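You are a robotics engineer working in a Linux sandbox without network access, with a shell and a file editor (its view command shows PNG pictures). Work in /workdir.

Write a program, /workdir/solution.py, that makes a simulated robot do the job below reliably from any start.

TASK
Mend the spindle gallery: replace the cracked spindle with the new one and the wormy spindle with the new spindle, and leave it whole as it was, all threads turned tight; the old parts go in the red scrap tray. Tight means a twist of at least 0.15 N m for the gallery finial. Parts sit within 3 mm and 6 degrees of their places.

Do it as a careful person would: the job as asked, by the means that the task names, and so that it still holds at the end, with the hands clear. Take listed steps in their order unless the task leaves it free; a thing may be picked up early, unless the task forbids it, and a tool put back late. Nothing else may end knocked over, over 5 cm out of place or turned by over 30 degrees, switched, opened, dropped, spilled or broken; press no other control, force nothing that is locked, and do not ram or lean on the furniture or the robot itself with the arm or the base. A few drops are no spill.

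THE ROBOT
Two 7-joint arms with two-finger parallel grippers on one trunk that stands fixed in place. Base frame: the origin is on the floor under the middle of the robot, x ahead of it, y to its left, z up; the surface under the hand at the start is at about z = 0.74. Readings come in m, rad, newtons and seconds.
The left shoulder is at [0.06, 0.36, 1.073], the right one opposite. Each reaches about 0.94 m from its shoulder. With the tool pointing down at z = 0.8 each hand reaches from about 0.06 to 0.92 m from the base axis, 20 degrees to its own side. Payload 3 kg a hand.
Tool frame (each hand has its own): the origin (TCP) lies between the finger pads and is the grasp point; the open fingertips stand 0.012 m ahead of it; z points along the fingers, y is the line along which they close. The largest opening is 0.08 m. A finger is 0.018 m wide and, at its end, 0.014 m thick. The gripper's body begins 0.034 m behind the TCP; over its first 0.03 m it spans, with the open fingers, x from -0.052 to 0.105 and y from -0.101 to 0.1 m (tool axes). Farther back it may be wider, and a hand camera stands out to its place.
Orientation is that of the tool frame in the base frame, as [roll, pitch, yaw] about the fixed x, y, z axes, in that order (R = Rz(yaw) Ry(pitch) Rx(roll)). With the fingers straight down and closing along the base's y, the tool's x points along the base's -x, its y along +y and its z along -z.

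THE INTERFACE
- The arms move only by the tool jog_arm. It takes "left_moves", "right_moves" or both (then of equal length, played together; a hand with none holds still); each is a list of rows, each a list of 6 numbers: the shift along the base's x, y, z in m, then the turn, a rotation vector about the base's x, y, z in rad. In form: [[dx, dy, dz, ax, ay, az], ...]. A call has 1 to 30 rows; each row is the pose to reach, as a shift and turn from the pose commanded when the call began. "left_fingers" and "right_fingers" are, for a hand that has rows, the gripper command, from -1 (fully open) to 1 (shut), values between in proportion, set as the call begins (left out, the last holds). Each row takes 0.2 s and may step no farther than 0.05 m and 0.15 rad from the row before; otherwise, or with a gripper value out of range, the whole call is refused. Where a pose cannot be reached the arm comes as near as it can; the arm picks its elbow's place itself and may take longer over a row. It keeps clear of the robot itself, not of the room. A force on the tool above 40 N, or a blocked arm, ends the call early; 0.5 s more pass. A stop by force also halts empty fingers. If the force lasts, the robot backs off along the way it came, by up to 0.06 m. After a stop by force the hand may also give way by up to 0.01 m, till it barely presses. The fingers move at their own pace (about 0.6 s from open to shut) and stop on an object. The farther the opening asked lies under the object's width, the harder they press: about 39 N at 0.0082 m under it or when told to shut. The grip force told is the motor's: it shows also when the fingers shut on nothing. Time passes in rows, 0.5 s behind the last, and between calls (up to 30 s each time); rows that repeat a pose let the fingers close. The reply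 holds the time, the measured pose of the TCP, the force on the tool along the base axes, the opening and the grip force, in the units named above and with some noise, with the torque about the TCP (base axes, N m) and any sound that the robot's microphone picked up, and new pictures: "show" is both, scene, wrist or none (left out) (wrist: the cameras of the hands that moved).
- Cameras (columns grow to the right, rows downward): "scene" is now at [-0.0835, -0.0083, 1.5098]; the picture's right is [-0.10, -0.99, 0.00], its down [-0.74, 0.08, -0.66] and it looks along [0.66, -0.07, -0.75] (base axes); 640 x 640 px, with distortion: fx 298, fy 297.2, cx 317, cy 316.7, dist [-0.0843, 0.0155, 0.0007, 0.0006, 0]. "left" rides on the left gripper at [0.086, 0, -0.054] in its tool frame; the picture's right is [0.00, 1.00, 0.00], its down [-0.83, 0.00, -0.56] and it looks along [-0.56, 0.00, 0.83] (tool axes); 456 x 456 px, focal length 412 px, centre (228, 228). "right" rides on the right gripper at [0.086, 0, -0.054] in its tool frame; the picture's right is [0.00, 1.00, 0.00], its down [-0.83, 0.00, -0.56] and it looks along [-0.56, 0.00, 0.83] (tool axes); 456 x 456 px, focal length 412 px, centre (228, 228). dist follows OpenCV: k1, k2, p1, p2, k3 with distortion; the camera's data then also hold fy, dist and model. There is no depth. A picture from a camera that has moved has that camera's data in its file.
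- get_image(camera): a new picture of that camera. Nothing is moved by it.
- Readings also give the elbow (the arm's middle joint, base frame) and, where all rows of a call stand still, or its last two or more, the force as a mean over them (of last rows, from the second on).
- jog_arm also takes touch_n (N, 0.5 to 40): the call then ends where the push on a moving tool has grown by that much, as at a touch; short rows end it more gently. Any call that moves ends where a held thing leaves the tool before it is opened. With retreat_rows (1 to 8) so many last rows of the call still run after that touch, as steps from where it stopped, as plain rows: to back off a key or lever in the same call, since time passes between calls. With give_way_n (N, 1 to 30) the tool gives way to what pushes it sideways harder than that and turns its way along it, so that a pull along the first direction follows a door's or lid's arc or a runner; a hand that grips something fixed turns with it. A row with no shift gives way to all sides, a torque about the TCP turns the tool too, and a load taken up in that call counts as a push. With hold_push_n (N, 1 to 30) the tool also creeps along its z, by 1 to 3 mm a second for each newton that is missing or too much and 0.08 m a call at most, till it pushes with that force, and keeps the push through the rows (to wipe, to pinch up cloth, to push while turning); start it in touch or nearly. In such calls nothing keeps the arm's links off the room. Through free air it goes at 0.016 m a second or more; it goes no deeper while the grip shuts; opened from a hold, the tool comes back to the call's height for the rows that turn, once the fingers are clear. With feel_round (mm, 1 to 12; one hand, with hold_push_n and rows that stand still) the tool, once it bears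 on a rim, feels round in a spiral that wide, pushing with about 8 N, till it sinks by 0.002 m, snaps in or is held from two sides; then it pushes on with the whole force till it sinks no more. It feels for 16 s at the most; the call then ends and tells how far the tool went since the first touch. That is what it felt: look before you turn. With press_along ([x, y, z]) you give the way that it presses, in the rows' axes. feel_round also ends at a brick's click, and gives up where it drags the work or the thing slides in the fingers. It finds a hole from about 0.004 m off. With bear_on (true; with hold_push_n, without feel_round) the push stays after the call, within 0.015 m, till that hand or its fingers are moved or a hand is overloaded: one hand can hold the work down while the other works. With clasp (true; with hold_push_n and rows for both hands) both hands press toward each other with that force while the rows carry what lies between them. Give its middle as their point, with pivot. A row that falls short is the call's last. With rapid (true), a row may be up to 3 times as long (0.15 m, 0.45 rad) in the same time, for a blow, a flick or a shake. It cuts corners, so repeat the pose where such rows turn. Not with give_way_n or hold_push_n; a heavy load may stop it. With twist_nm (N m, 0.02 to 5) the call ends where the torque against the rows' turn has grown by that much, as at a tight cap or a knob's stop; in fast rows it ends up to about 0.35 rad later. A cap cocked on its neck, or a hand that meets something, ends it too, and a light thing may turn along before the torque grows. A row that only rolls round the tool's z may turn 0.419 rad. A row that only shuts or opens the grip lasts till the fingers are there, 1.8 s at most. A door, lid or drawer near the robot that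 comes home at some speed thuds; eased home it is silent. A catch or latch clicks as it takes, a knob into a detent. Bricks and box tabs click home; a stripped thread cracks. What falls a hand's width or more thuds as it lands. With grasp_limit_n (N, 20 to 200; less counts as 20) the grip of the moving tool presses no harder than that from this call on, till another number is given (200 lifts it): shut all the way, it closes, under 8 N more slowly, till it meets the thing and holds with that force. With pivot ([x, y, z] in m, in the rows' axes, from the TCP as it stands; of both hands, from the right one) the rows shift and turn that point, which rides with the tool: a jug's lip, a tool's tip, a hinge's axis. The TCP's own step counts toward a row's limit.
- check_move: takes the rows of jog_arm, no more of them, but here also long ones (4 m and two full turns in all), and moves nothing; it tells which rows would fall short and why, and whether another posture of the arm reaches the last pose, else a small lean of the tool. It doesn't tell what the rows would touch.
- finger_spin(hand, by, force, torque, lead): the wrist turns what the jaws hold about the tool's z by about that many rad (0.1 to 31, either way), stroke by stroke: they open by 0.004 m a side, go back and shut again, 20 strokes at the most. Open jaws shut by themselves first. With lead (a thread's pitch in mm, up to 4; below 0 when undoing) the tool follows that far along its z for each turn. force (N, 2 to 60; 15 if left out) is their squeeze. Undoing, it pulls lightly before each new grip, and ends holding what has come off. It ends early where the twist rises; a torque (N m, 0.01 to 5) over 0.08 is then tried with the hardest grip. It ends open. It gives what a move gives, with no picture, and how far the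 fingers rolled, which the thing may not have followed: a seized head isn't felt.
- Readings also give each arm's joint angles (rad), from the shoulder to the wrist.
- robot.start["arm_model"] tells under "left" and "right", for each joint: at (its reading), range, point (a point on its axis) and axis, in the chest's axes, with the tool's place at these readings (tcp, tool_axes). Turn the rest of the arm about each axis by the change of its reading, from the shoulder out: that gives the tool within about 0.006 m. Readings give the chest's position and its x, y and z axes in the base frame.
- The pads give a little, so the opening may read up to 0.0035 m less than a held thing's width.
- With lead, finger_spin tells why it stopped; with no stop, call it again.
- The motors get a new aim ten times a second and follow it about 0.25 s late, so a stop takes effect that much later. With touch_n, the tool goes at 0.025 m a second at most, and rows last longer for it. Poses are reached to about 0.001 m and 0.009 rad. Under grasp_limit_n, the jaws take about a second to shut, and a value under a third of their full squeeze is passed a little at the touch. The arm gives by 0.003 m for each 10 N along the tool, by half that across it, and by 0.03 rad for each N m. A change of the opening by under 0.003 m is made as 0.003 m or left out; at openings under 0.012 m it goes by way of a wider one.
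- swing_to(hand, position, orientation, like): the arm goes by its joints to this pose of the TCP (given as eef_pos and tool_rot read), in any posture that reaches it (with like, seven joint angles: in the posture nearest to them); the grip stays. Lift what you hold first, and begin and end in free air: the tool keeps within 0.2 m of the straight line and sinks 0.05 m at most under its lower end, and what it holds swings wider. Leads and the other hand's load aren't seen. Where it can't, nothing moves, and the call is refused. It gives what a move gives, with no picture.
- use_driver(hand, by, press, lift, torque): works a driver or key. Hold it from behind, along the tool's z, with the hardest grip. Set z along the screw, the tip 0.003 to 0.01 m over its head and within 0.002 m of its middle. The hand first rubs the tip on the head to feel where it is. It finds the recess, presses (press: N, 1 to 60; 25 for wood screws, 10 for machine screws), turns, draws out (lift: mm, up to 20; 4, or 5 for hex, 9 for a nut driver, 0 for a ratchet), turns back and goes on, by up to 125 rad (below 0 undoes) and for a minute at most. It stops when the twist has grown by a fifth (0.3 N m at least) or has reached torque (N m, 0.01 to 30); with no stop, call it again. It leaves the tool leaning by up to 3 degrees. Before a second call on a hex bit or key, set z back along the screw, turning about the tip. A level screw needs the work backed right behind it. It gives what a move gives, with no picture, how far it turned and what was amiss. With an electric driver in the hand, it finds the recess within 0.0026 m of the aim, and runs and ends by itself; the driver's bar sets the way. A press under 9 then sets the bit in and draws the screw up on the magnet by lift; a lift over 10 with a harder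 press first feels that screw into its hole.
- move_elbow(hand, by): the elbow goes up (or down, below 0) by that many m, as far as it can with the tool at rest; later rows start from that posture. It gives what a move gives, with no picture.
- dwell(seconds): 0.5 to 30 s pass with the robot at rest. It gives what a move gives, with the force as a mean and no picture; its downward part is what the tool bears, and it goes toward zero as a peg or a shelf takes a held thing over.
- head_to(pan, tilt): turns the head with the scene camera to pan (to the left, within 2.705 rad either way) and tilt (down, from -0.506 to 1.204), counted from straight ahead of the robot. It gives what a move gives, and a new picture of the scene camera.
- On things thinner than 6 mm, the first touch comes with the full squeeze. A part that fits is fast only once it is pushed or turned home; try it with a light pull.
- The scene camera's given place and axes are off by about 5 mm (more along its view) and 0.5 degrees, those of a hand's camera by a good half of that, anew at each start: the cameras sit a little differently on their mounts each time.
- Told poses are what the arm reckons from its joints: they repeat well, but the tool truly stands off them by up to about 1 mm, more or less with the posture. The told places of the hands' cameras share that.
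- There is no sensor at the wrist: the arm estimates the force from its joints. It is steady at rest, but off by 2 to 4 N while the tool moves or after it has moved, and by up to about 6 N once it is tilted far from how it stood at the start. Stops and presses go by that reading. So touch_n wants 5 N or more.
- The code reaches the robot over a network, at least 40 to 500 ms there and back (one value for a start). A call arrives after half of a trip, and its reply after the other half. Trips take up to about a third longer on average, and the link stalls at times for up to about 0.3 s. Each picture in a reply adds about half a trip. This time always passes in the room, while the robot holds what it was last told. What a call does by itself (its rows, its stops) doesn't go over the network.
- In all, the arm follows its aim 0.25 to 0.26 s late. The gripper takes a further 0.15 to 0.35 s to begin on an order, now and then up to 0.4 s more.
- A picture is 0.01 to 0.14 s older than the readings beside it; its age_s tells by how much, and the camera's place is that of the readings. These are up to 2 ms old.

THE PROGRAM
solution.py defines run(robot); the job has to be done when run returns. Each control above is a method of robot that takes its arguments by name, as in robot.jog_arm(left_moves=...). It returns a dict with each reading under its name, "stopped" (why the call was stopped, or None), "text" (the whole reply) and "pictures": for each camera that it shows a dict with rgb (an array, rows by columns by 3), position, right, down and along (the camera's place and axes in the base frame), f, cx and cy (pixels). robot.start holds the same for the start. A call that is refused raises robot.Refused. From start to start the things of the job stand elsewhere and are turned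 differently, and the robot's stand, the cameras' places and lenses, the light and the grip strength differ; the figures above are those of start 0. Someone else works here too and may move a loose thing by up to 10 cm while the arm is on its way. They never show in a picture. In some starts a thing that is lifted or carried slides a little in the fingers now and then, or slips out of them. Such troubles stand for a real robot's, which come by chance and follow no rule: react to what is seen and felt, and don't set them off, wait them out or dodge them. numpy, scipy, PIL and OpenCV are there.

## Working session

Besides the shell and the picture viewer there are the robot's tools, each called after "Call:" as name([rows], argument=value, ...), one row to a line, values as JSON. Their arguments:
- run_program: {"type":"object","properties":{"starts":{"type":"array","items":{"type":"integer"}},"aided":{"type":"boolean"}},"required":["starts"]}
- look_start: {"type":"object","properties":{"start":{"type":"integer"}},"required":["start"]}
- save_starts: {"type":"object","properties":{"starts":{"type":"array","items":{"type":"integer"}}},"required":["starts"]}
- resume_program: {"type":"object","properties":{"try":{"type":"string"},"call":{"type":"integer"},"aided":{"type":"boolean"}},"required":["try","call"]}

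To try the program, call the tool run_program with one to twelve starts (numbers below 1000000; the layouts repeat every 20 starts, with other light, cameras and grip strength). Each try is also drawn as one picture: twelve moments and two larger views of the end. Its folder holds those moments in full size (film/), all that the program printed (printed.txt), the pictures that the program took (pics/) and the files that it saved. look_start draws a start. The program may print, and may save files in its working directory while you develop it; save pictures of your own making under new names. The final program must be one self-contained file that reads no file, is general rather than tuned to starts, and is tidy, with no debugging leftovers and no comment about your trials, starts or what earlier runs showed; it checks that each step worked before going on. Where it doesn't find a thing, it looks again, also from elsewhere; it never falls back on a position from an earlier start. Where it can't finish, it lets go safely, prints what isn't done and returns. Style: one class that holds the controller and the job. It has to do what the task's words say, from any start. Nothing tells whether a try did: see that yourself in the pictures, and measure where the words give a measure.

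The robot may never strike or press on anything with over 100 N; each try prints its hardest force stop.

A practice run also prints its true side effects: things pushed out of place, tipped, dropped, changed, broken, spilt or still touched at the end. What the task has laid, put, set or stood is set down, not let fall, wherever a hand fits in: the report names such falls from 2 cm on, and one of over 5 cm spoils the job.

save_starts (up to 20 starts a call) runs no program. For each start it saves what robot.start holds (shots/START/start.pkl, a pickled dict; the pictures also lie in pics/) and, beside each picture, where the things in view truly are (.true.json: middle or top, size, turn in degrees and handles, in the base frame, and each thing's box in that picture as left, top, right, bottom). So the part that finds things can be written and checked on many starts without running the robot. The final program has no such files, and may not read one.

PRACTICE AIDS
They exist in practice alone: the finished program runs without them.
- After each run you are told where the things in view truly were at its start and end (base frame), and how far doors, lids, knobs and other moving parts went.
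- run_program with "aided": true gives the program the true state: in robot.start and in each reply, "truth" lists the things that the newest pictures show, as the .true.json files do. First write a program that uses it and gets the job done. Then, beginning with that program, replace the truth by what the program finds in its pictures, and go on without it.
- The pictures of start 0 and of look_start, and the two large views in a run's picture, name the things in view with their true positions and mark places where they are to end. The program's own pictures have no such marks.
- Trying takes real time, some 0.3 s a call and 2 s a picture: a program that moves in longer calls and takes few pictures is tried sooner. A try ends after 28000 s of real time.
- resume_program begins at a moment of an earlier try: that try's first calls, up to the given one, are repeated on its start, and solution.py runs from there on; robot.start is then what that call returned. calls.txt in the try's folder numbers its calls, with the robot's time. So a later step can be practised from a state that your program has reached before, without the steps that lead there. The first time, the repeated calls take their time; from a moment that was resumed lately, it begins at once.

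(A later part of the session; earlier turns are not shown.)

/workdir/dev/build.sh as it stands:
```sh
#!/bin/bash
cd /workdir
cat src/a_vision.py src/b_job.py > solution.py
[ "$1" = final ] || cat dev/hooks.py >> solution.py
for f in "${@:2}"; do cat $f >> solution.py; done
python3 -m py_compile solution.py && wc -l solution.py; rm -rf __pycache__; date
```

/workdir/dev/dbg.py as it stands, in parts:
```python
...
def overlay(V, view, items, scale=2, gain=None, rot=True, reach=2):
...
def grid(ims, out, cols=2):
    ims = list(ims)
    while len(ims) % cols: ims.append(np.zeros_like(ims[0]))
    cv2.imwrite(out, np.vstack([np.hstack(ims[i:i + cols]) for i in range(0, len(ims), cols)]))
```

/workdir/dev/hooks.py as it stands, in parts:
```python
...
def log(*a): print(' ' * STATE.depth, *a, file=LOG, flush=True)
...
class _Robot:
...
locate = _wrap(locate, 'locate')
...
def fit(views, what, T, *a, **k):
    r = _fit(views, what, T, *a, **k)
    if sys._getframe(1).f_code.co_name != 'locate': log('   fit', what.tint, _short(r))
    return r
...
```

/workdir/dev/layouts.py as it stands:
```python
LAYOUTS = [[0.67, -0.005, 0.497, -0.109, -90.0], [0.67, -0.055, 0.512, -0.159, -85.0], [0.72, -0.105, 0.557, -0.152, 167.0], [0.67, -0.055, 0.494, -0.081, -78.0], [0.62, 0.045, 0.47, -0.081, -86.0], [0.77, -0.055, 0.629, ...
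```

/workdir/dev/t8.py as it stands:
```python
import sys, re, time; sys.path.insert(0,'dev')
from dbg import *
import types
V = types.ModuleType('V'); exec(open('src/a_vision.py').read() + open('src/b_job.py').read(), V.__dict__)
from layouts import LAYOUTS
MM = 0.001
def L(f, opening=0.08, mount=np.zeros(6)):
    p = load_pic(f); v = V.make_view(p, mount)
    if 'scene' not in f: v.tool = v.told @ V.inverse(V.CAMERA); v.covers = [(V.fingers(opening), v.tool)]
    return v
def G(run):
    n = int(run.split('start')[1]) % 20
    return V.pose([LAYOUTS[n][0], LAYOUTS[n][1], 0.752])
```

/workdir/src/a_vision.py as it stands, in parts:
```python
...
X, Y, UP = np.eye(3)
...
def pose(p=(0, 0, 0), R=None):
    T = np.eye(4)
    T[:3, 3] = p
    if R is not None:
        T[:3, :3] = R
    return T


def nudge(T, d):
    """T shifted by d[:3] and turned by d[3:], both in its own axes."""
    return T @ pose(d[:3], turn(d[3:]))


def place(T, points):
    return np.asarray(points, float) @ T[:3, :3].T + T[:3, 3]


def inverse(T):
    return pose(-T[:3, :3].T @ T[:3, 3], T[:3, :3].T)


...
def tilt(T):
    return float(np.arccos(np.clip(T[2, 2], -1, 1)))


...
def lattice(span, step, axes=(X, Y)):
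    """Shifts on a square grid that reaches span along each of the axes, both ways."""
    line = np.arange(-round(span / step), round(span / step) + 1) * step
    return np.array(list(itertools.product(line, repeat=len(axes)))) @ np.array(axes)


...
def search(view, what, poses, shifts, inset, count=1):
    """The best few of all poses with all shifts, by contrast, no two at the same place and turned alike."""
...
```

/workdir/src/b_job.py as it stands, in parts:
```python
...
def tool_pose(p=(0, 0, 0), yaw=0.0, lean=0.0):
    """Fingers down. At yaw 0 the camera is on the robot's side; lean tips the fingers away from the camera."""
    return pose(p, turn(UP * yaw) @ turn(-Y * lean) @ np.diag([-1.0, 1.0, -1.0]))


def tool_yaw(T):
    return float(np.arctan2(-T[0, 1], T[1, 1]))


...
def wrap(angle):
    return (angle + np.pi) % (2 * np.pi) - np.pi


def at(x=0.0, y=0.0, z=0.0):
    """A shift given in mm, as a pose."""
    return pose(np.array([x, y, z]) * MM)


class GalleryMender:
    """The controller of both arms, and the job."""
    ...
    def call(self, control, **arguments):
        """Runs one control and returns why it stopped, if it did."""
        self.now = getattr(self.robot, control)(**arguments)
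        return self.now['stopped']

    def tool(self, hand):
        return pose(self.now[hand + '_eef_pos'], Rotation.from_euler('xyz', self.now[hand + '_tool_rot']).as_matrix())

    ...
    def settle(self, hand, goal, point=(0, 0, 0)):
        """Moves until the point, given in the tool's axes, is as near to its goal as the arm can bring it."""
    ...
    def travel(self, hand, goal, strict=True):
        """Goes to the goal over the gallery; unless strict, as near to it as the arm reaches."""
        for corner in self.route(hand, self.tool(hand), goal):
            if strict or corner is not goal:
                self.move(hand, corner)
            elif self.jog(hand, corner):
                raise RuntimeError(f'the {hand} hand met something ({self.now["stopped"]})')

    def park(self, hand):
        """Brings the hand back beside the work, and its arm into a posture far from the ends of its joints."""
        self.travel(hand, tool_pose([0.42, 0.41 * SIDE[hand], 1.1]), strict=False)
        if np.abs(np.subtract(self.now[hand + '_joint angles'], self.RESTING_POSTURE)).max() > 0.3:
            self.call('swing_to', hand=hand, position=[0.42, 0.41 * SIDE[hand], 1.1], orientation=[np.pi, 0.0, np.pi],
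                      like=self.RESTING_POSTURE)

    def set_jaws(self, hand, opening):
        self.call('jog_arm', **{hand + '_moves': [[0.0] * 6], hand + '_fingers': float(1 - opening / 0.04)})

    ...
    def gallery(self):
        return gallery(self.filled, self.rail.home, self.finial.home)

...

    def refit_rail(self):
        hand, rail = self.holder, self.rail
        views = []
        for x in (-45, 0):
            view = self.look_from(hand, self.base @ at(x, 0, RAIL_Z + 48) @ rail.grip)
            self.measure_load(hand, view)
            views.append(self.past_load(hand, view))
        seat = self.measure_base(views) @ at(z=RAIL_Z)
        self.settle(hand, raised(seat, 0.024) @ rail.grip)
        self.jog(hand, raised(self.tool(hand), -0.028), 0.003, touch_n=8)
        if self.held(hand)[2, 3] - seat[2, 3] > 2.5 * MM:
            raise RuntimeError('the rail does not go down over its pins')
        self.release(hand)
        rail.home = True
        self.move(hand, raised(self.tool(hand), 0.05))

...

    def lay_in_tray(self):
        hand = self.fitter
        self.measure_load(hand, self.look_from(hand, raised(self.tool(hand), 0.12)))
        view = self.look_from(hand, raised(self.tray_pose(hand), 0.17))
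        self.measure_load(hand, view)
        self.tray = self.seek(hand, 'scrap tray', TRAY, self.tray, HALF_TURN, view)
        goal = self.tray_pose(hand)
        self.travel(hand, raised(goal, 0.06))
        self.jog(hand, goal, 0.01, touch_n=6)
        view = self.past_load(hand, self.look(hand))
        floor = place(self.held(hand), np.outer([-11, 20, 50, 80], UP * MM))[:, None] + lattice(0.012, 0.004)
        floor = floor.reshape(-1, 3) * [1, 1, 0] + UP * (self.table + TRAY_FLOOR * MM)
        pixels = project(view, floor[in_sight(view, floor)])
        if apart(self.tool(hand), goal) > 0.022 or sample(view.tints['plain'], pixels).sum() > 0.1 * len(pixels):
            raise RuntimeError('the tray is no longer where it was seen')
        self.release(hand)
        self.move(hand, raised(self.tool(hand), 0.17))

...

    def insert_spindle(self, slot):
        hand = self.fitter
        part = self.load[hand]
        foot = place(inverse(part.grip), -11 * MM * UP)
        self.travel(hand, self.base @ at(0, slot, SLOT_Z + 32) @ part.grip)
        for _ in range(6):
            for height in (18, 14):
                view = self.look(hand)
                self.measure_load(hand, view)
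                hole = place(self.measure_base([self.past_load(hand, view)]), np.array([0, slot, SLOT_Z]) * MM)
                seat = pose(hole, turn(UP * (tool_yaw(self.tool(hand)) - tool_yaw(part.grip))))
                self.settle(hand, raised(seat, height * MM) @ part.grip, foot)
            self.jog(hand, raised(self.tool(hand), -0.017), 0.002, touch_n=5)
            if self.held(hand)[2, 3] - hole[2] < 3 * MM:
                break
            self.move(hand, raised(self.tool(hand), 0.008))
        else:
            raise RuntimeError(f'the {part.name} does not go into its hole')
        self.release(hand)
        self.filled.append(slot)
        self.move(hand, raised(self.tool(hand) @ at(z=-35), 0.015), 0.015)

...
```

```bash
cd /workdir && cat > /tmp/t.py <<'EOF'
exec(open('dev/t8.py').read())
import sys
from multiprocessing import Pool
g=V.gallery()
def one(a):
    run,h,seed=a
    rng=np.random.default_rng(seed)
    fs=sorted(glob.glob(run+'/pics/*%s.png'%h))[1:(7 if h=='right' else 6)]
    vs=[L(f) for f in fs]
    ref=V.fit(vs,g,G(run),[3*MM,3*MM,0.1*MM,.002,.002,.01],14,mount=np.zeros(6))
    err=np.r_[rng.normal(0,2.5*MM,2),rng.normal(0,5*MM),rng.normal(0,.007,3)]
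    for v in vs: v.told=v.eye=V.nudge(V.nudge(v.told,ref.mount),err)
    b=V.locate(vs[0],g,G(run)@V.at(*rng.uniform(-15,15,2)),0.06,(-.08,0,.08)); out='%s %s loc %s s%.2f c%.2f ref %.2f |'%(run[-2:],h[0],((b.T-G(run))[:2,3]*1e3).round(0),b.support,b.contrast,ref.support)
    sp=[3*MM,3*MM,3*MM,.002,.002,.01]
    t0=time.time()
    a=[V.fit(vs,g,b.T@V.at(x),sp,14,mount=np.zeros(6)).support for x in (0,-5,5,-10,10)]
    out+=' '.join('%.2f'%s for s in a)+' %.1fs |'%(time.time()-t0)
    tv=[V.NS(**{**vars(v),'rgb':np.dstack([v.tints['teal']*200]*3).astype('float32')}) for v in vs]
    c=V.fit(tv,g,b.T,[8*MM,8*MM,3*MM,.002,.002,.02],30,mount=np.zeros(6))
    c=V.fit(vs,g,c.T,sp,8,mount=c.mount)
    return out+' tint %.2f'%c.support
jobs=[(r,h,i*7+k) for i,r in enumerate(sorted(glob.glob('runs/015_*'))+sorted(glob.glob('runs/012_*'))) for h in ('left','right') for k in ([0] if h=='left' else [1,2])]
with Pool(2) as p:
    for o in p.imap(one,jobs): print(o)
EOF
OMP_NUM_THREADS=1 python3 /tmp/t.py
```

```text
41 l loc [-2. -2.] s0.76 c0.50 ref 0.91 |0.91 0.91 0.91 0.60 0.65 4.1s | tint 0.91
41 r loc [10.  2.] s0.74 c0.46 ref 0.86 |0.52 0.63 0.45 0.88 0.43 4.8s | tint 0.88
41 r loc [10.  4.] s0.63 c0.45 ref 0.86 |0.49 0.63 0.42 0.88 0.42 5.5s | tint 0.88
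42 l loc [ 6. -0.] s0.68 c0.47 ref 0.87 |0.87 0.87 0.72 0.87 0.55 4.7s | tint 0.87
42 r loc [ -4. -12.] s0.71 c0.52 ref 0.88 |0.47 0.51 0.54 0.45 0.37 5.2s | tint 0.88
42 r loc [-2.  0.] s0.52 c0.44 ref 0.88 |0.89 0.61 0.89 0.42 0.20 5.3s | tint 0.89
44 l loc [9. 4.] s0.48 c0.45 ref 0.86 |0.78 0.91 0.55 0.91 0.25 4.3s | tint 0.91
44 r loc [-1. -1.] s0.76 c0.49 ref 0.85 |0.88 0.53 0.88 0.35 0.45 5.0s | tint 0.88
44 r loc [-2.  4.] s0.66 c0.44 ref 0.85 |0.88 0.49 0.88 0.26 0.52 5.0s | tint 0.87
45 l loc [-2.  4.] s0.46 c0.43 ref 0.92 |0.92 0.67 0.92 0.61 0.92 4.2s | tint 0.92
45 r loc [-3.  0.] s0.59 c0.51 ref 0.87 |0.87 0.52 0.87 0.37 0.45 5.0s | tint 0.87
45 r loc [9. 3.] s0.62 c0.48 ref 0.87 |0.41 0.60 0.42 0.87 0.34 5.0s | tint 0.87
48 l loc [ 3. -2.] s0.79 c0.56 ref 0.89 |0.92 0.92 0.92 0.62 0.50 4.2s | tint 0.92
48 r loc [ 0. -1.] s0.91 c0.63 ref 0.89 |0.89 0.89 0.89 0.46 0.46 5.0s | tint 0.89
48 r loc [3. 2.] s0.58 c0.47 ref 0.89 |0.63 0.89 0.55 0.55 0.18 5.2s | tint 0.89
52 l loc [0. 4.] s0.59 c0.40 ref 0.88 |0.89 0.89 0.89 0.36 0.67 4.2s | tint 0.89
52 r loc [0. 2.] s0.82 c0.52 ref 0.86 |0.86 0.86 0.86 0.38 0.43 4.9s | tint 0.86
52 r loc [-4.  6.] s0.67 c0.45 ref 0.86 |0.60 0.41 0.86 0.35 0.52 5.1s | tint 0.86
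40 l loc [-5. -5.] s0.55 c0.41 ref 0.89 |0.89 0.55 0.89 0.31 0.81 4.3s | tint 0.89
40 r loc [ 7. -9.] s0.60 c0.49 ref 0.82 |0.42 0.52 0.38 0.44 0.23 5.1s | tint 0.82
40 r loc [-4.  6.] s0.69 c0.50 ref 0.82 |0.55 0.44 0.82 0.26 0.54 4.9s | tint 0.82
44 l loc [12. -1.] s0.62 c0.48 ref 0.88 |0.81 0.91 0.59 0.91 0.43 4.1s | tint 0.91
44 r loc [4. 7.] s0.83 c0.53 ref 0.83 |0.59 0.88 0.49 0.45 0.40 5.1s | tint 0.88
44 r loc [-7. -1.] s0.69 c0.47 ref 0.83 |0.53 0.42 0.88 0.26 0.88 5.0s | tint 0.88
45 l loc [-2. -0.] s0.48 c0.33 ref 0.92 |0.92 0.69 0.92 0.28 0.67 4.0s | tint 0.92
45 r loc [-5.  1.] s0.38 c0.28 ref 0.86 |0.87 0.32 0.87 0.18 0.58 4.6s | tint 0.87
45 r loc [6. 1.] s0.39 c0.47 ref 0.86 |0.87 0.87 0.38 0.87 0.18 4.8s | tint 0.87
```

```bash
cd /workdir && cat >> dev/t8.py <<'EOF'
def pics(run):
    """yields NS(file, hand, opening, mount, truth, next line, step) for each hand picture in the log"""
    lines = open(run + '/log.txt').read().split('\n'); n = dict(left=0, right=0); op = dict(left=.08, right=.08); mount = dict(left=np.zeros(6), right=np.zeros(6))
    files = {h: sorted(glob.glob(run + '/pics/*_%s.png' % h))[1:] for h in n}; cal = None; steps = []
    for i, l in enumerate(lines):
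        m = re.search(r's (?:jog_|fing) ([lr]) .* o ([\d.]+) ', l)
        if m: op['left' if m[1] == 'l' else 'right'] = float(m[2])
        m = re.match(r'( *)> (\w+)(.*)', l)
        if m:
            steps = [s for s in steps if s[0] < len(m[1])] + [(len(m[1]), m[2])]
            if m[2] == 'calibrate': cal = m[3].split()[0]
        m = re.search(r'< mount \[(.*?)\]', l)
        if m: mount[cal] = np.array(m[1].split(), float)
        m = re.search(r'( *)#(\d+) pic (left|right) \|(.*)', l)
        if m:
            h = m[3]; tr = [(t[0].strip(), np.array(eval(t[1])), int(t[2]), int(t[3])) for t in re.findall(r'([a-z ]+) (\[.*?\]) y(-?\d+) t(-?\d+)', m[4])]
            if n[h] < len(files[h]):
                yield V.NS(file=files[h][n[h]], call=int(m[2]), hand=h, opening=op[h], mount=mount[h].copy(), truth=tr, next=lines[i + 1], steps=[s[1] for s in steps if s[0] < len(m[1]) - 1], run=run)
            n[h] += 1
def view_of(p): return L(p.file, p.opening, p.mount)
def tinted(v, t): return V.NS(**{**vars(v), 'rgb': np.dstack([v.tints[t] * 200] * 3).astype('float32')})
EOF
cat > /tmp/t.py <<'EOF'
exec(open('dev/t8.py').read())
np.set_printoptions(precision=1,suppress=True,linewidth=200)
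ims=[]
for run in sorted(glob.glob('runs/015_*')):
    for p in pics(run):
        if 'measure_load' in p.next and 'start_finial' in p.steps:
            v=view_of(p); grip=V.tool_pose([0,0,.014]); T0=v.tool@V.inverse(grip); out=run[-2:]
            for d in ([0,0,0,0],[3,0,0,0],[-3,0,0,0],[0,0,3,0],[0,0,-3,0],[0,0,0,.15]):
                T=V.nudge(v.tool,[d[0]*MM,0,d[2]*MM,0,d[3],0])@V.inverse(grip)
                f=V.fit([tinted(v,'gold')],V.FINIAL,T,[3*MM,.7*MM,3*MM,.005,.1,.005],16,axes=v.tool)
                out+=' |%s %.0f s%.2f'%((V.inverse(T0)@f.T)[[0,2],3]*1e3,np.degrees(V.tilt(f.T)),f.support)
            print(out)
            ims+= [overlay(V,v,[(V.FINIAL,T0)],2,rot=False)[:320,300:620],overlay(V,tinted(v,'gold'),[(V.FINIAL,T0)],2,gain=1,rot=False)[:320,300:620]]
grid(ims[0::2]+ims[1::2],'/tmp/a.png',len(ims)//2)
EOF
python3 /tmp/t.py
```

```text
42 |[ 3.2 -2.6] 2 s0.73 |[ 2.6 -2.2] 2 s0.60 |[ 3.6 -2.9] 2 s0.81 |[ 3.5 -2.9] 2 s0.78 |[ 2.7 -2.2] 2 s0.68 |[ 2.3 -2.3] 1 s0.72
44 |[ 3.4 -2.2] 3 s0.58 |[0.6 0.6] 4 s0.45 |[ 3.9 -3.1] 1 s0.74 |[ 3.7 -2.6] 2 s0.61 |[0.6 0.8] 5 s0.46 |[ 2.8 -2.9] 3 s0.64
45 |[ 5.4 -2.4] 2 s0.75 |[ 5. -2.] 3 s0.61 |[ 5.6 -2.6] 2 s0.75 |[-2.1 -4.8] 0 s0.04 |[0.8 2. ] 2 s0.39 |[ 1.9 -0.8] 5 s0.44
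48 |[ 4. -3.] 1 s0.81 |[ 2.8 -1.8] 1 s0.51 |[ 4.2 -3.2] 0 s0.87 |[ 4.3 -3.2] 1 s0.83 |[ 3.1 -2.2] 1 s0.64 |[ 3.6 -3.2] 2 s0.77
52 |[ 1.9 -2.2] 2 s0.73 |[ 1.6 -2. ] 2 s0.65 |[ 2.3 -2.4] 2 s0.70 |[ 2.2 -2.4] 2 s0.69 |[ 1.7 -2.1] 2 s0.66 |[ 0.7 -2.2] 4 s0.69
```

View /tmp/a.png

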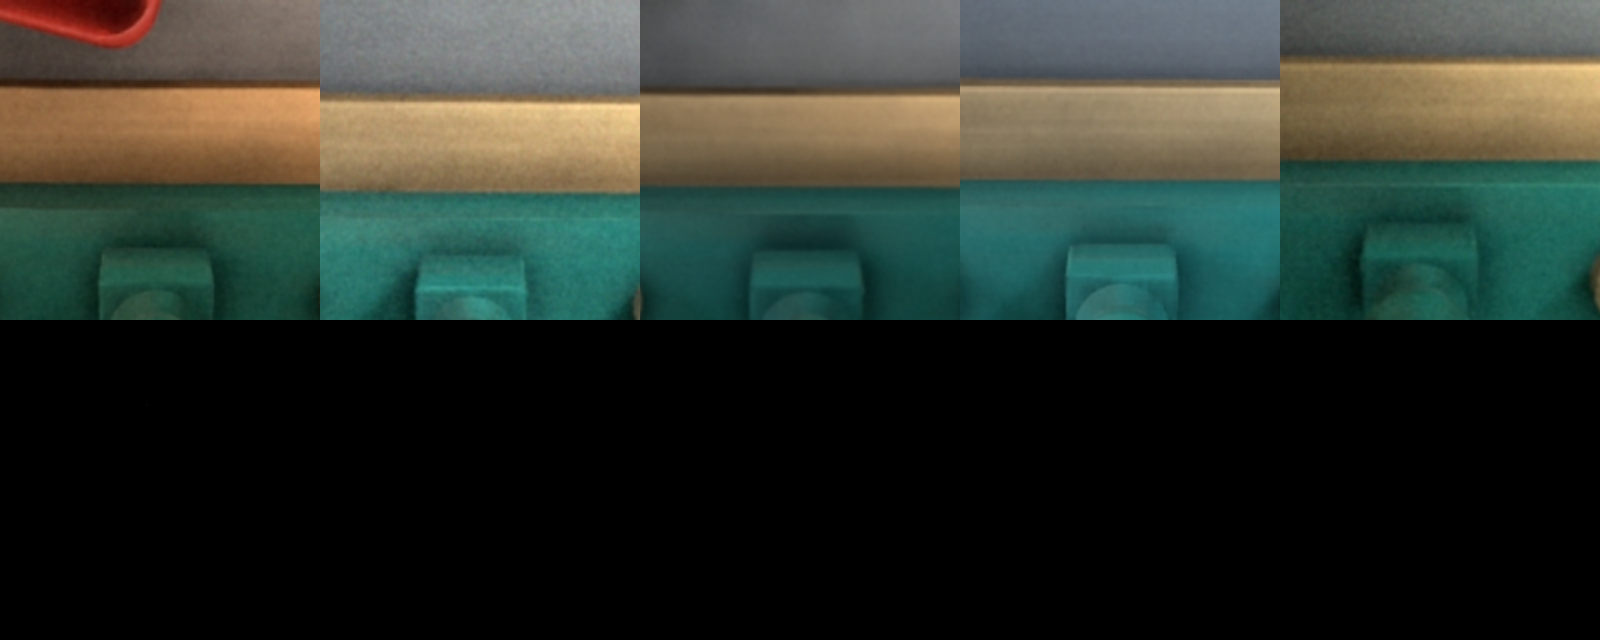

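```bash
cd /workdir && sed -i 's/,rot=False)/)/g' /tmp/t.py && python3 /tmp/t.py >/dev/null
```

```text
(no output)
```

View /tmp/a.png

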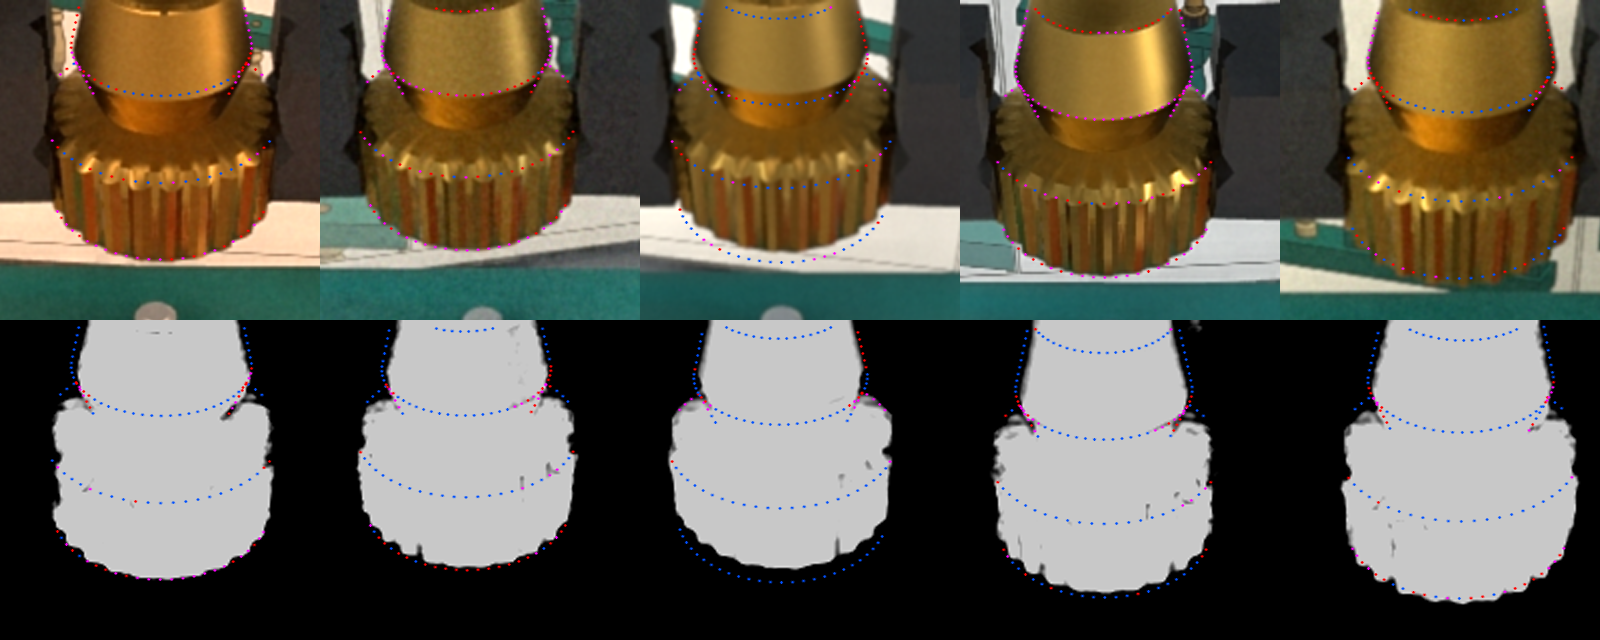

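```bash
cd /workdir && cat > dev/x_tight.py <<'EOF'

def run(robot):
    job = GalleryMender(_Robot(robot)); h = job.holder = 'right'
    t = {o['name']: o for o in robot.start['truth'] if 'centre' in o}
    c = np.array(t['gallery finial']['centre']) * [1, 1, 0] + [0, 0, 0.876]
    job.base = pose(c - [0, 0, 0.124])
    job.park('left'); job.park(h)
    def yaw():
        return [o['yaw'] for o in job.robot.get_image(camera=h)['truth'] if 'finial' in o['name'] and 'centre' in o]
    def tz(): return job.now[h + '_torque'][2]
    def roll(angle, n, **k):
        y0 = tool_yaw(job.tool(h))
        s = job.call('jog_arm', **{h + '_moves': [[0.0, 0, 0, 0, 0, angle * (i + 1) / n] for i in range(n)]}, **k)
        return '%.3f Tz %.2f %s %s' % (wrap(tool_yaw(job.tool(h)) - y0), tz(), (s or '')[:14], job.now.get('sound', ''))
    job.set_jaws(h, 0.04)
    job.travel(h, tool_pose(c + 0.05 * UP, 0.3)); job.settle(h, tool_pose(c + 0.014 * UP, 0.3))
    print('free', roll(-0.3, 8, twist_nm=0.3), '|', roll(0.3, 8, twist_nm=0.3))
    job.set_jaws(h, 0); print('grip', job.now[h + '_gripper_force'], yaw())
    print('undo', [(roll(0.04, 1), yaw()) for _ in range(4)], roll(1.0, 10), yaw())
    job.set_jaws(h, 0.04); roll(0.2, 3); roll(-0.2, 3); job.set_jaws(h, 0)
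    print('loose test', roll(-0.6, 15, twist_nm=0.3), yaw())
    print('to seat', roll(-1.2, 30, twist_nm=0.3), yaw())
    print('again', roll(-1.2, 30, twist_nm=0.3), yaw())
    print('steps', [(roll(-0.04, 1), yaw()) for _ in range(5)])
    print('slip', roll(-0.5, 12), yaw(), roll(0.5, 12, twist_nm=0.3), yaw())
EOF
dev/build.sh dev dev/x_tight.py
```

```text
1211 solution.py
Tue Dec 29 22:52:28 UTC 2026
```

Call:
run_program(starts=[42,44], aided=true)

```text
start 42: the program ran to its end; ended at 67 s after 47 calls; force stops 0; side effects: gallery finial is still touched; picture: runs/016_start42/film.png
truly, at the start (base frame, m): spindle middle [0.565, 0.085, 0.808], turned -90.0 degrees; spindle middle [0.72, -0.053, 0.818], turned -90.0 degrees; spindle middle [0.565, 0.025, 0.808], turned -90.0 degrees; spindle middle [0.72, -0.207, 0.818], turned -90.0 degrees; top rail middle [0.72, -0.105, 0.869], turned -90.0 degrees; gallery finial middle [0.72, -0.105, 0.891], turned -90.0 degrees; cracked spindle middle [0.72, -0.003, 0.818], turned -90.0 degrees; wormy spindle middle [0.72, -0.157, 0.818], turned -90.0 degrees; scrap tray top [0.557, -0.152, 0.744], turned 167.0 degrees; red scrap tray middle [0.557, -0.152, 0.757], turned 167.0 degrees; red tape gun middle [0.664, 0.334, 0.769], turned 10.0 degrees; gallery base middle [0.72, -0.105, 0.817], turned -90.0 degrees
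truly, at the end (base frame, m): spindle middle [0.565, 0.085, 0.808], turned -90.0 degrees; spindle middle [0.72, -0.052, 0.818], turned -90.0 degrees; spindle middle [0.565, 0.025, 0.808], turned -90.0 degrees; top rail middle [0.72, -0.104, 0.869], turned -90.0 degrees; gallery finial middle [0.72, -0.104, 0.891], turned -103.0 degrees; cracked spindle middle [0.72, -0.002, 0.818], turned -90.0 degrees; scrap tray top [0.557, -0.152, 0.744], turned 167.0 degrees; gallery base middle [0.72, -0.104, 0.817], turned -90.0 degrees; red scrap tray middle [0.557, -0.152, 0.757], turned 167.0 degrees; spindle gallery leaflet middle [0.975, -0.107, 0.873], turned -94.0 degrees; brown carton right bottom flap middle [0.543, 0.555, 0.745], turned to -0.0 degrees (shut 90.0, open 0.0); brown carton back bottom flap middle [0.539, 0.585, 0.751], turned to 0.0 degrees (shut 90.0, open 0.0); red tape gun middle [0.664, 0.334, 0.769], turned 10.0 degrees; brown carton back wall middle [0.63, 0.585, 0.751], turned to 178.0 degrees (shut 90.0, open 0.0)
truly, parts that move: brown carton right bottom flap turns from 90 (shut) to 0 (open) degrees: -0 at the start, -0 to -0 on the way, -0 at the end; brown carton back bottom flap turns from 90 (shut) to 0 (open) degrees: 0 at the start, 0 to 0 on the way, 0 at the end; brown carton back wall turns from 90 (shut) to 0 (open) degrees: 178 at the start, 178 to 178 on the way, 178 at the end
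free -0.300 Tz -0.08   | 0.294 Tz -0.08  
grip 26.1 [-90.0]
undo [('0.043 Tz -0.18  ', [-88.0]), ('0.036 Tz -0.10  ', [-86.0]), ('0.040 Tz -0.18  ', [-83.0]), ('0.046 Tz -0.10  ', [-81.0])] 0.998 Tz 0.01   [-24.0]
loose test -0.598 Tz -0.24   [-58.0]
to seat -0.487 Tz 0.07 stopped in row  [-86.0]
again -1.197 Tz 0.16   [-103.0]
steps [('-0.042 Tz 0.16  ', [-103.0]), ('-0.031 Tz 0.18  ', [-103.0]), ('-0.046 Tz 0.16  ', [-103.0]), ('-0.036 Tz 0.17  ', [-103.0]), ('-0.046 Tz 0.05  ', [-104.0])]
slip -0.498 Tz 0.16   [-104.0] 0.041 Tz -0.04 stopped in row  [-103.0]

start 44: the program ran to its end; ended at 64 s after 50 calls; force stops 0; side effects: gallery finial is still touched; picture: runs/016_start44/film.png
truly, at the start (base frame, m): spindle middle [0.465, 0.235, 0.808], turned -90.0 degrees; spindle middle [0.62, 0.097, 0.818], turned -90.0 degrees; spindle middle [0.465, 0.175, 0.808], turned -90.0 degrees; spindle middle [0.62, -0.057, 0.818], turned -90.0 degrees; top rail middle [0.62, 0.045, 0.869], turned -90.0 degrees; gallery finial middle [0.62, 0.045, 0.891], turned -90.0 degrees; cracked spindle middle [0.62, 0.147, 0.818], turned -90.0 degrees; wormy spindle middle [0.62, -0.007, 0.818], turned -90.0 degrees; scrap tray top [0.47, -0.081, 0.744], turned -86.0 degrees; red tape gun middle [0.564, 0.484, 0.769], turned 10.0 degrees; red scrap tray middle [0.47, -0.081, 0.757], turned -86.0 degrees; gallery base middle [0.62, 0.045, 0.817], turned -90.0 degrees; spindle gallery leaflet middle [0.886, 0.025, 0.873], turned -79.0 degrees
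truly, at the end (base frame, m): spindle middle [0.465, 0.235, 0.808], turned -90.0 degrees; spindle middle [0.62, 0.097, 0.818], turned -90.0 degrees; spindle middle [0.465, 0.175, 0.808], turned -90.0 degrees; spindle middle [0.62, -0.057, 0.818], turned -90.0 degrees; top rail middle [0.62, 0.045, 0.869], turned -90.0 degrees; gallery finial middle [0.62, 0.045, 0.891], turned -105.0 degrees; cracked spindle middle [0.619, 0.147, 0.818], turned -90.0 degrees; wormy spindle middle [0.62, -0.008, 0.818], turned -90.0 degrees; scrap tray top [0.47, -0.081, 0.744], turned -86.0 degrees; gallery base middle [0.62, 0.045, 0.817], turned -90.0 degrees; red scrap tray middle [0.47, -0.081, 0.757], turned -86.0 degrees; spindle gallery leaflet middle [0.886, 0.025, 0.873], turned -79.0 degrees; red tape gun middle [0.564, 0.484, 0.769], turned 10.0 degrees
free -0.301 Tz 0.04   | 0.306 Tz 0.05  
grip 43.3 [-90.0]
undo [('0.033 Tz -0.02  ', [-88.0]), ('0.046 Tz 0.04  ', [-86.0]), ('0.036 Tz 0.20  ', [-84.0]), ('0.039 Tz 0.20  ', [-81.0])] 1.003 Tz 0.08   [-24.0]
loose test -0.595 Tz -0.11   [-58.0]
to seat -0.445 Tz 0.13 stopped in row  [-84.0]
again -0.373 Tz 0.09 stopped in row  [-103.0]
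steps [('-0.024 Tz 0.39  ', [-103.0]), ('-0.037 Tz 0.51  ', [-104.0]), ('-0.038 Tz 0.46  ', [-104.0]), ('-0.040 Tz 0.51  ', [-105.0]), ('-0.044 Tz 0.49  ', [-105.0])]
slip -0.496 Tz 0.64   [-105.0] 0.072 Tz 0.18 stopped in row  [-105.0]
```

```bash
cd /workdir && cat > /tmp/t.py <<'EOF'
exec(open('dev/t8.py').read())
from multiprocessing import Pool
np.set_printoptions(precision=1,suppress=True,linewidth=200)
def measure(v,what,T,tool):
    kept=V.fit([v],what,T,[0.7*MM,0.7*MM,0.4*MM,.005,.01,.005],axes=tool)
    grip=V.inverse(T)@tool
    poses=[V.nudge(tool,[0,0,0,0,a,0])@V.inverse(grip) for a in np.linspace(-.4,.4,21)]
    gs=V.search(v,what,poses,V.lattice(.018,1.5*MM,tool[:3,[0,2]].T),1.5*MM,count=3)
    slid=max((V.fit([v],what,g,[3*MM,.7*MM,3*MM,.005,.04,.005],axes=tool) for g in [T]+gs),key=lambda f:f.support*f.contrast)
    return kept,slid
def one(p):
    v=view_of(p)
    if 'refit_rail' in p.steps: what,grip,key,pt=V.RAIL,V.tool_pose([0,0,3*MM],np.pi/2),'rail',[0,.152,0]
    elif 'insert_spindle' in p.steps: what,grip,key,pt=V.SPINDLE,V.tool_pose([0,0,83*MM],0,.4),'new',[0,0,-.011]
    else: what,grip,key,pt=V.SPINDLE,V.tool_pose([0,0,83*MM],0,.7),'old',[0,0,-.011]
    T0=v.tool@V.inverse(grip); out='%s %s '%(p.run[-2:],key)
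    for d in ([0,0,0],[2,0,0],[0,3,0],[-5,5,.1]):
        T=V.nudge(v.tool,[d[0]*MM,0,d[1]*MM,0,d[2],0])@V.inverse(grip)
        k,s=measure(v,what,T,v.tool)
        e=lambda f:'%s %.2f/%.2f'%((V.place(V.inverse(T0)@f.T,pt)-pt)[[1,2] if key=='rail' else [0,2]]*1e3,f.support,f.contrast)
        out+='| %s %s '%(e(k),e(s)) if d==[0,0,0] else '| %.2f/%.2f %s '%(k.support,k.contrast,e(s))
    return out.replace('0.','.').replace('  ',' ')
jobs=[p for run in sorted(glob.glob('runs/015_*')) for p in pics(run) if 'measure_load' in p.next and 'start_finial' not in p.steps]
jobs=[p for i,p in enumerate(jobs) if 'refit_rail' in p.steps or i%2==(1 if 'lay_in_tray' in p.steps else 0)]
with Pool(2) as pool:
    for o in sorted(pool.map(one,jobs),key=lambda o:o[3:6]): print(o)
EOF
OMP_NUM_THREADS=1 python3 /tmp/t.py
```

```text
42 new | [-.3 -1. ] .90/.91 [-.3 -1.1] .95/.92 | .89/.93 [-.3 -1.1] .95/.92 | .71/.90 [-.3 -1.2] .95/.92 | .54/.88 [-.3 -1.2] .95/.92 
42 new | [-.6 -. ] .93/.86 [-.7 -.1] .94/.87 | .87/.85 [-.7 -. ] .93/.86 | .49/.72 [-.7 -.1] .94/.87 | .45/.78 [-.7 -.1] .93/.87 
44 new | [ .1 -.3] .94/.90 [ .1 -.3] .93/.88 | .91/.91 [ .1 -.3] .93/.88 | .57/.78 [ .1 -.1] .88/.91 | .44/.77 [ .1 -.3] .93/.88 
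44 new | [-.3 -.4] .90/.86 [-.2 -.4] .91/.86 | .92/.86 [-.3 -.3] .91/.86 | .60/.80 [-.3 -.5] .89/.86 | .46/.79 [-.3 -.5] .89/.86 
45 new | [-.8 -.8] .92/.89 [-.7 -.9] .93/.89 | .90/.89 [-.7 -.8] .92/.89 | .63/.83 [-.7 -.9] .92/.89 | .54/.87 [-.7 -.9] .92/.89 
45 new | [ .3 -.6] .95/.78 [ .3 -.7] .95/.76 | .91/.77 [ .3 -.6] .95/.78 | .72/.71 [ .3 -.6] .96/.78 | .48/.65 [ .3 -.7] .94/.76 
48 new | [-1. -.3] .90/.89 [-1.1 -.4] .89/.91 | .91/.91 [-1.1 -.2] .92/.92 | .51/.77 [-1.1 -.4] .89/.91 | .46/.76 [-1.1 -.3] .91/.89 
48 new | [-.5 -.9] .96/.89 [-.4 -.8] .96/.89 | .96/.88 [-.4 -.8] .96/.89 | .71/.87 [-.4 -.9] .97/.88 | .49/.84 [-.4 -.8] .97/.89 
52 new | [ .2 -.6] .93/.85 [ .2 -.7] .95/.85 | .89/.87 [ .2 -.8] .93/.88 | .64/.83 [ .2 -.7] .95/.85 | .48/.79 [ .2 -.8] .94/.89 
52 new | [-.2 -.7] .90/.92 [-.2 -.9] .94/.91 | .89/.90 [-.2 -.9] .94/.91 | .68/.83 [-.2 -.9] .93/.91 | .42/.85 [-.2 -.8] .93/.91 
42 old | [-1.7 -.3] .88/.83 [-2.1 .1] .87/.86 | .90/.79 [-1.4 -.4] .90/.81 | .43/.75 [-2.3 .2] .84/.82 | .44/.71 [-1. -.5] .86/.82 
42 old | [-1.3 -.3] .75/.65 [-.2 -.8] .80/.62 | .79/.59 [-.2 -.8] .80/.62 | .45/.54 [-1.5 -.2] .74/.61 | .49/.58 [-1.4 -.2] .74/.61 
44 old | [-.6 . ] .83/.93 [ 1.1 -.5] .84/.92 | .91/.92 [-.7 .1] .83/.93 | .61/.82 [ 1.1 -.5] .84/.92 | .52/.88 [ 1. -.5] .85/.92 
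44 old | [-1.1 -.9] .81/.89 [-1.2 -1.2] .79/.90 | .82/.83 [-1.2 -1.2] .80/.90 | .54/.79 [-1.2 -1.2] .80/.90 | .55/.84 [-.4 -1.4] .83/.83 
44 old | [-1.2 -.9] .79/.77 [-1.1 -1.2] .80/.76 | .81/.71 [-1.1 -1.3] .82/.76 | .55/.68 [-1.2 -1.2] .78/.76 | .56/.68 [-.4 -1.4] .84/.71 
45 old | [ .2 -.2] .92/.91 [ .3 -.2] .92/.89 | .91/.89 [ .3 -.2] .92/.89 | .58/.79 [-.4 -. ] .86/.92 | .55/.91 [ .1 -.2] .91/.92 
45 old | [ .1 -.1] .87/.87 [ . -.1] .87/.87 | .89/.86 [-.3 -. ] .85/.87 | .55/.78 [-. -.1] .87/.87 | .48/.80 [-.1 -.1] .87/.87 
48 old | [-.4 -.2] .85/.92 [-.4 -.2] .85/.92 | .89/.90 [ .4 -.7] .93/.91 | .66/.86 [ .3 -.7] .93/.93 | .55/.86 [ 1.2 -.7] .88/.90 
48 old | [-.5 -.3] .89/.92 [-.7 -.3] .88/.92 | .88/.92 [-.6 -.3] .89/.92 | .53/.82 [-.3 -.4] .89/.92 | .58/.85 [-.5 -.3] .89/.92 
52 old | [-.4 -.6] .86/.89 [-.4 -.6] .85/.89 | .85/.92 [-. -.9] .93/.90 | .64/.84 [-. -.9] .92/.90 | .56/.91 [ .1 -.9] .94/.90 
52 old | [-1.6 -.8] .83/.87 [-1.2 -1.1] .84/.91 | .83/.91 [-.6 -1.5] .90/.89 | .61/.85 [-.6 -1.5] .89/.89 | .51/.87 [-.8 -1.4] .89/.88 
42 rail | [ .1 -.4] .23/.37 [ 2.6 -4.4] .70/.87 | .34/.11 [-2. -4.4] .68/.88 | .80/.89 [ .6 -4.4] .79/.89 | .27/.42 [ 5.1 -4.3] .63/.87 
42 rail | [-.6 1.2] .26/.24 [ 2.8 -4.5] .70/1.00 | .22/.08 [ 1. -4.4] .80/1.00 | .75/1.00 [ 1. -4.5] .80/1.00 | .13/.43 [ 7.6 -4.7] .63/1.00 
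44 rail | [-.5 .1] .77/.86 [-.5 -1. ] .77/.87 | .77/.87 [-1. -.8] .77/.87 | .49/.46 [-1. -1.] .77/.87 | .28/.52 [1.8 -.8] .60/.87 
44 rail | [-.5 -. ] .80/1.00 [-.5 -.9] .80/1.00 | .76/1.00 [-.5 -.9] .80/1.00 | .50/.48 [-.5 -1. ] .80/1.00 | .22/.60 [ 2.6 -1.1] .71/1.00 
45 rail | [ .4 -.1] .77/.87 [ .4 -1.3] .75/.87 | .64/.86 [ .4 -.9] .76/.87 | .32/.35 [ .4 -1.6] .74/.87 | .22/.53 [ 2.4 -1. ] .63/.84 
45 rail | [.6 .4] .81/1.00 [ .7 -1.5] .81/1.00 | .59/1.00 [-.5 -1.7] .70/1.00 | .33/.50 [ .7 -2.1] .80/1.00 | .12/.59 [ 5.6 -2.2] .61/1.00 
48 rail | [ .6 -.8] .74/.88 [ .5 -1.9] .74/.88 | .66/.88 [ .5 -1.7] .74/.88 | .36/.34 [ .5 -1.7] .74/.88 | .18/.56 [-.5 -2. ] .72/.88 
48 rail | [ .5 -.8] .76/1.00 [ .5 -2. ] .75/1.00 | .68/1.00 [ 1. -1.9] .77/1.00 | .37/.45 [-.5 -2.2] .69/1.00 | .16/.62 [-.5 -2.1] .69/1.00 
52 rail | [.1 .6] .62/.91 [-1.7 -.1] .76/.92 | .77/.92 [-1.7 -.4] .77/.92 | .39/.47 [-1.8 -.7] .77/.92 | .21/.51 [ 1.3 -.5] .66/.93 
52 rail | [.2 .5] .66/1.00 [ .4 -.6] .69/1.00 | .78/1.00 [-1.3 -.3] .78/1.00 | .45/.47 [-1.3 -.7] .78/1.00 | .25/.63 [ 3.3 -.8] .66/1.00 
```

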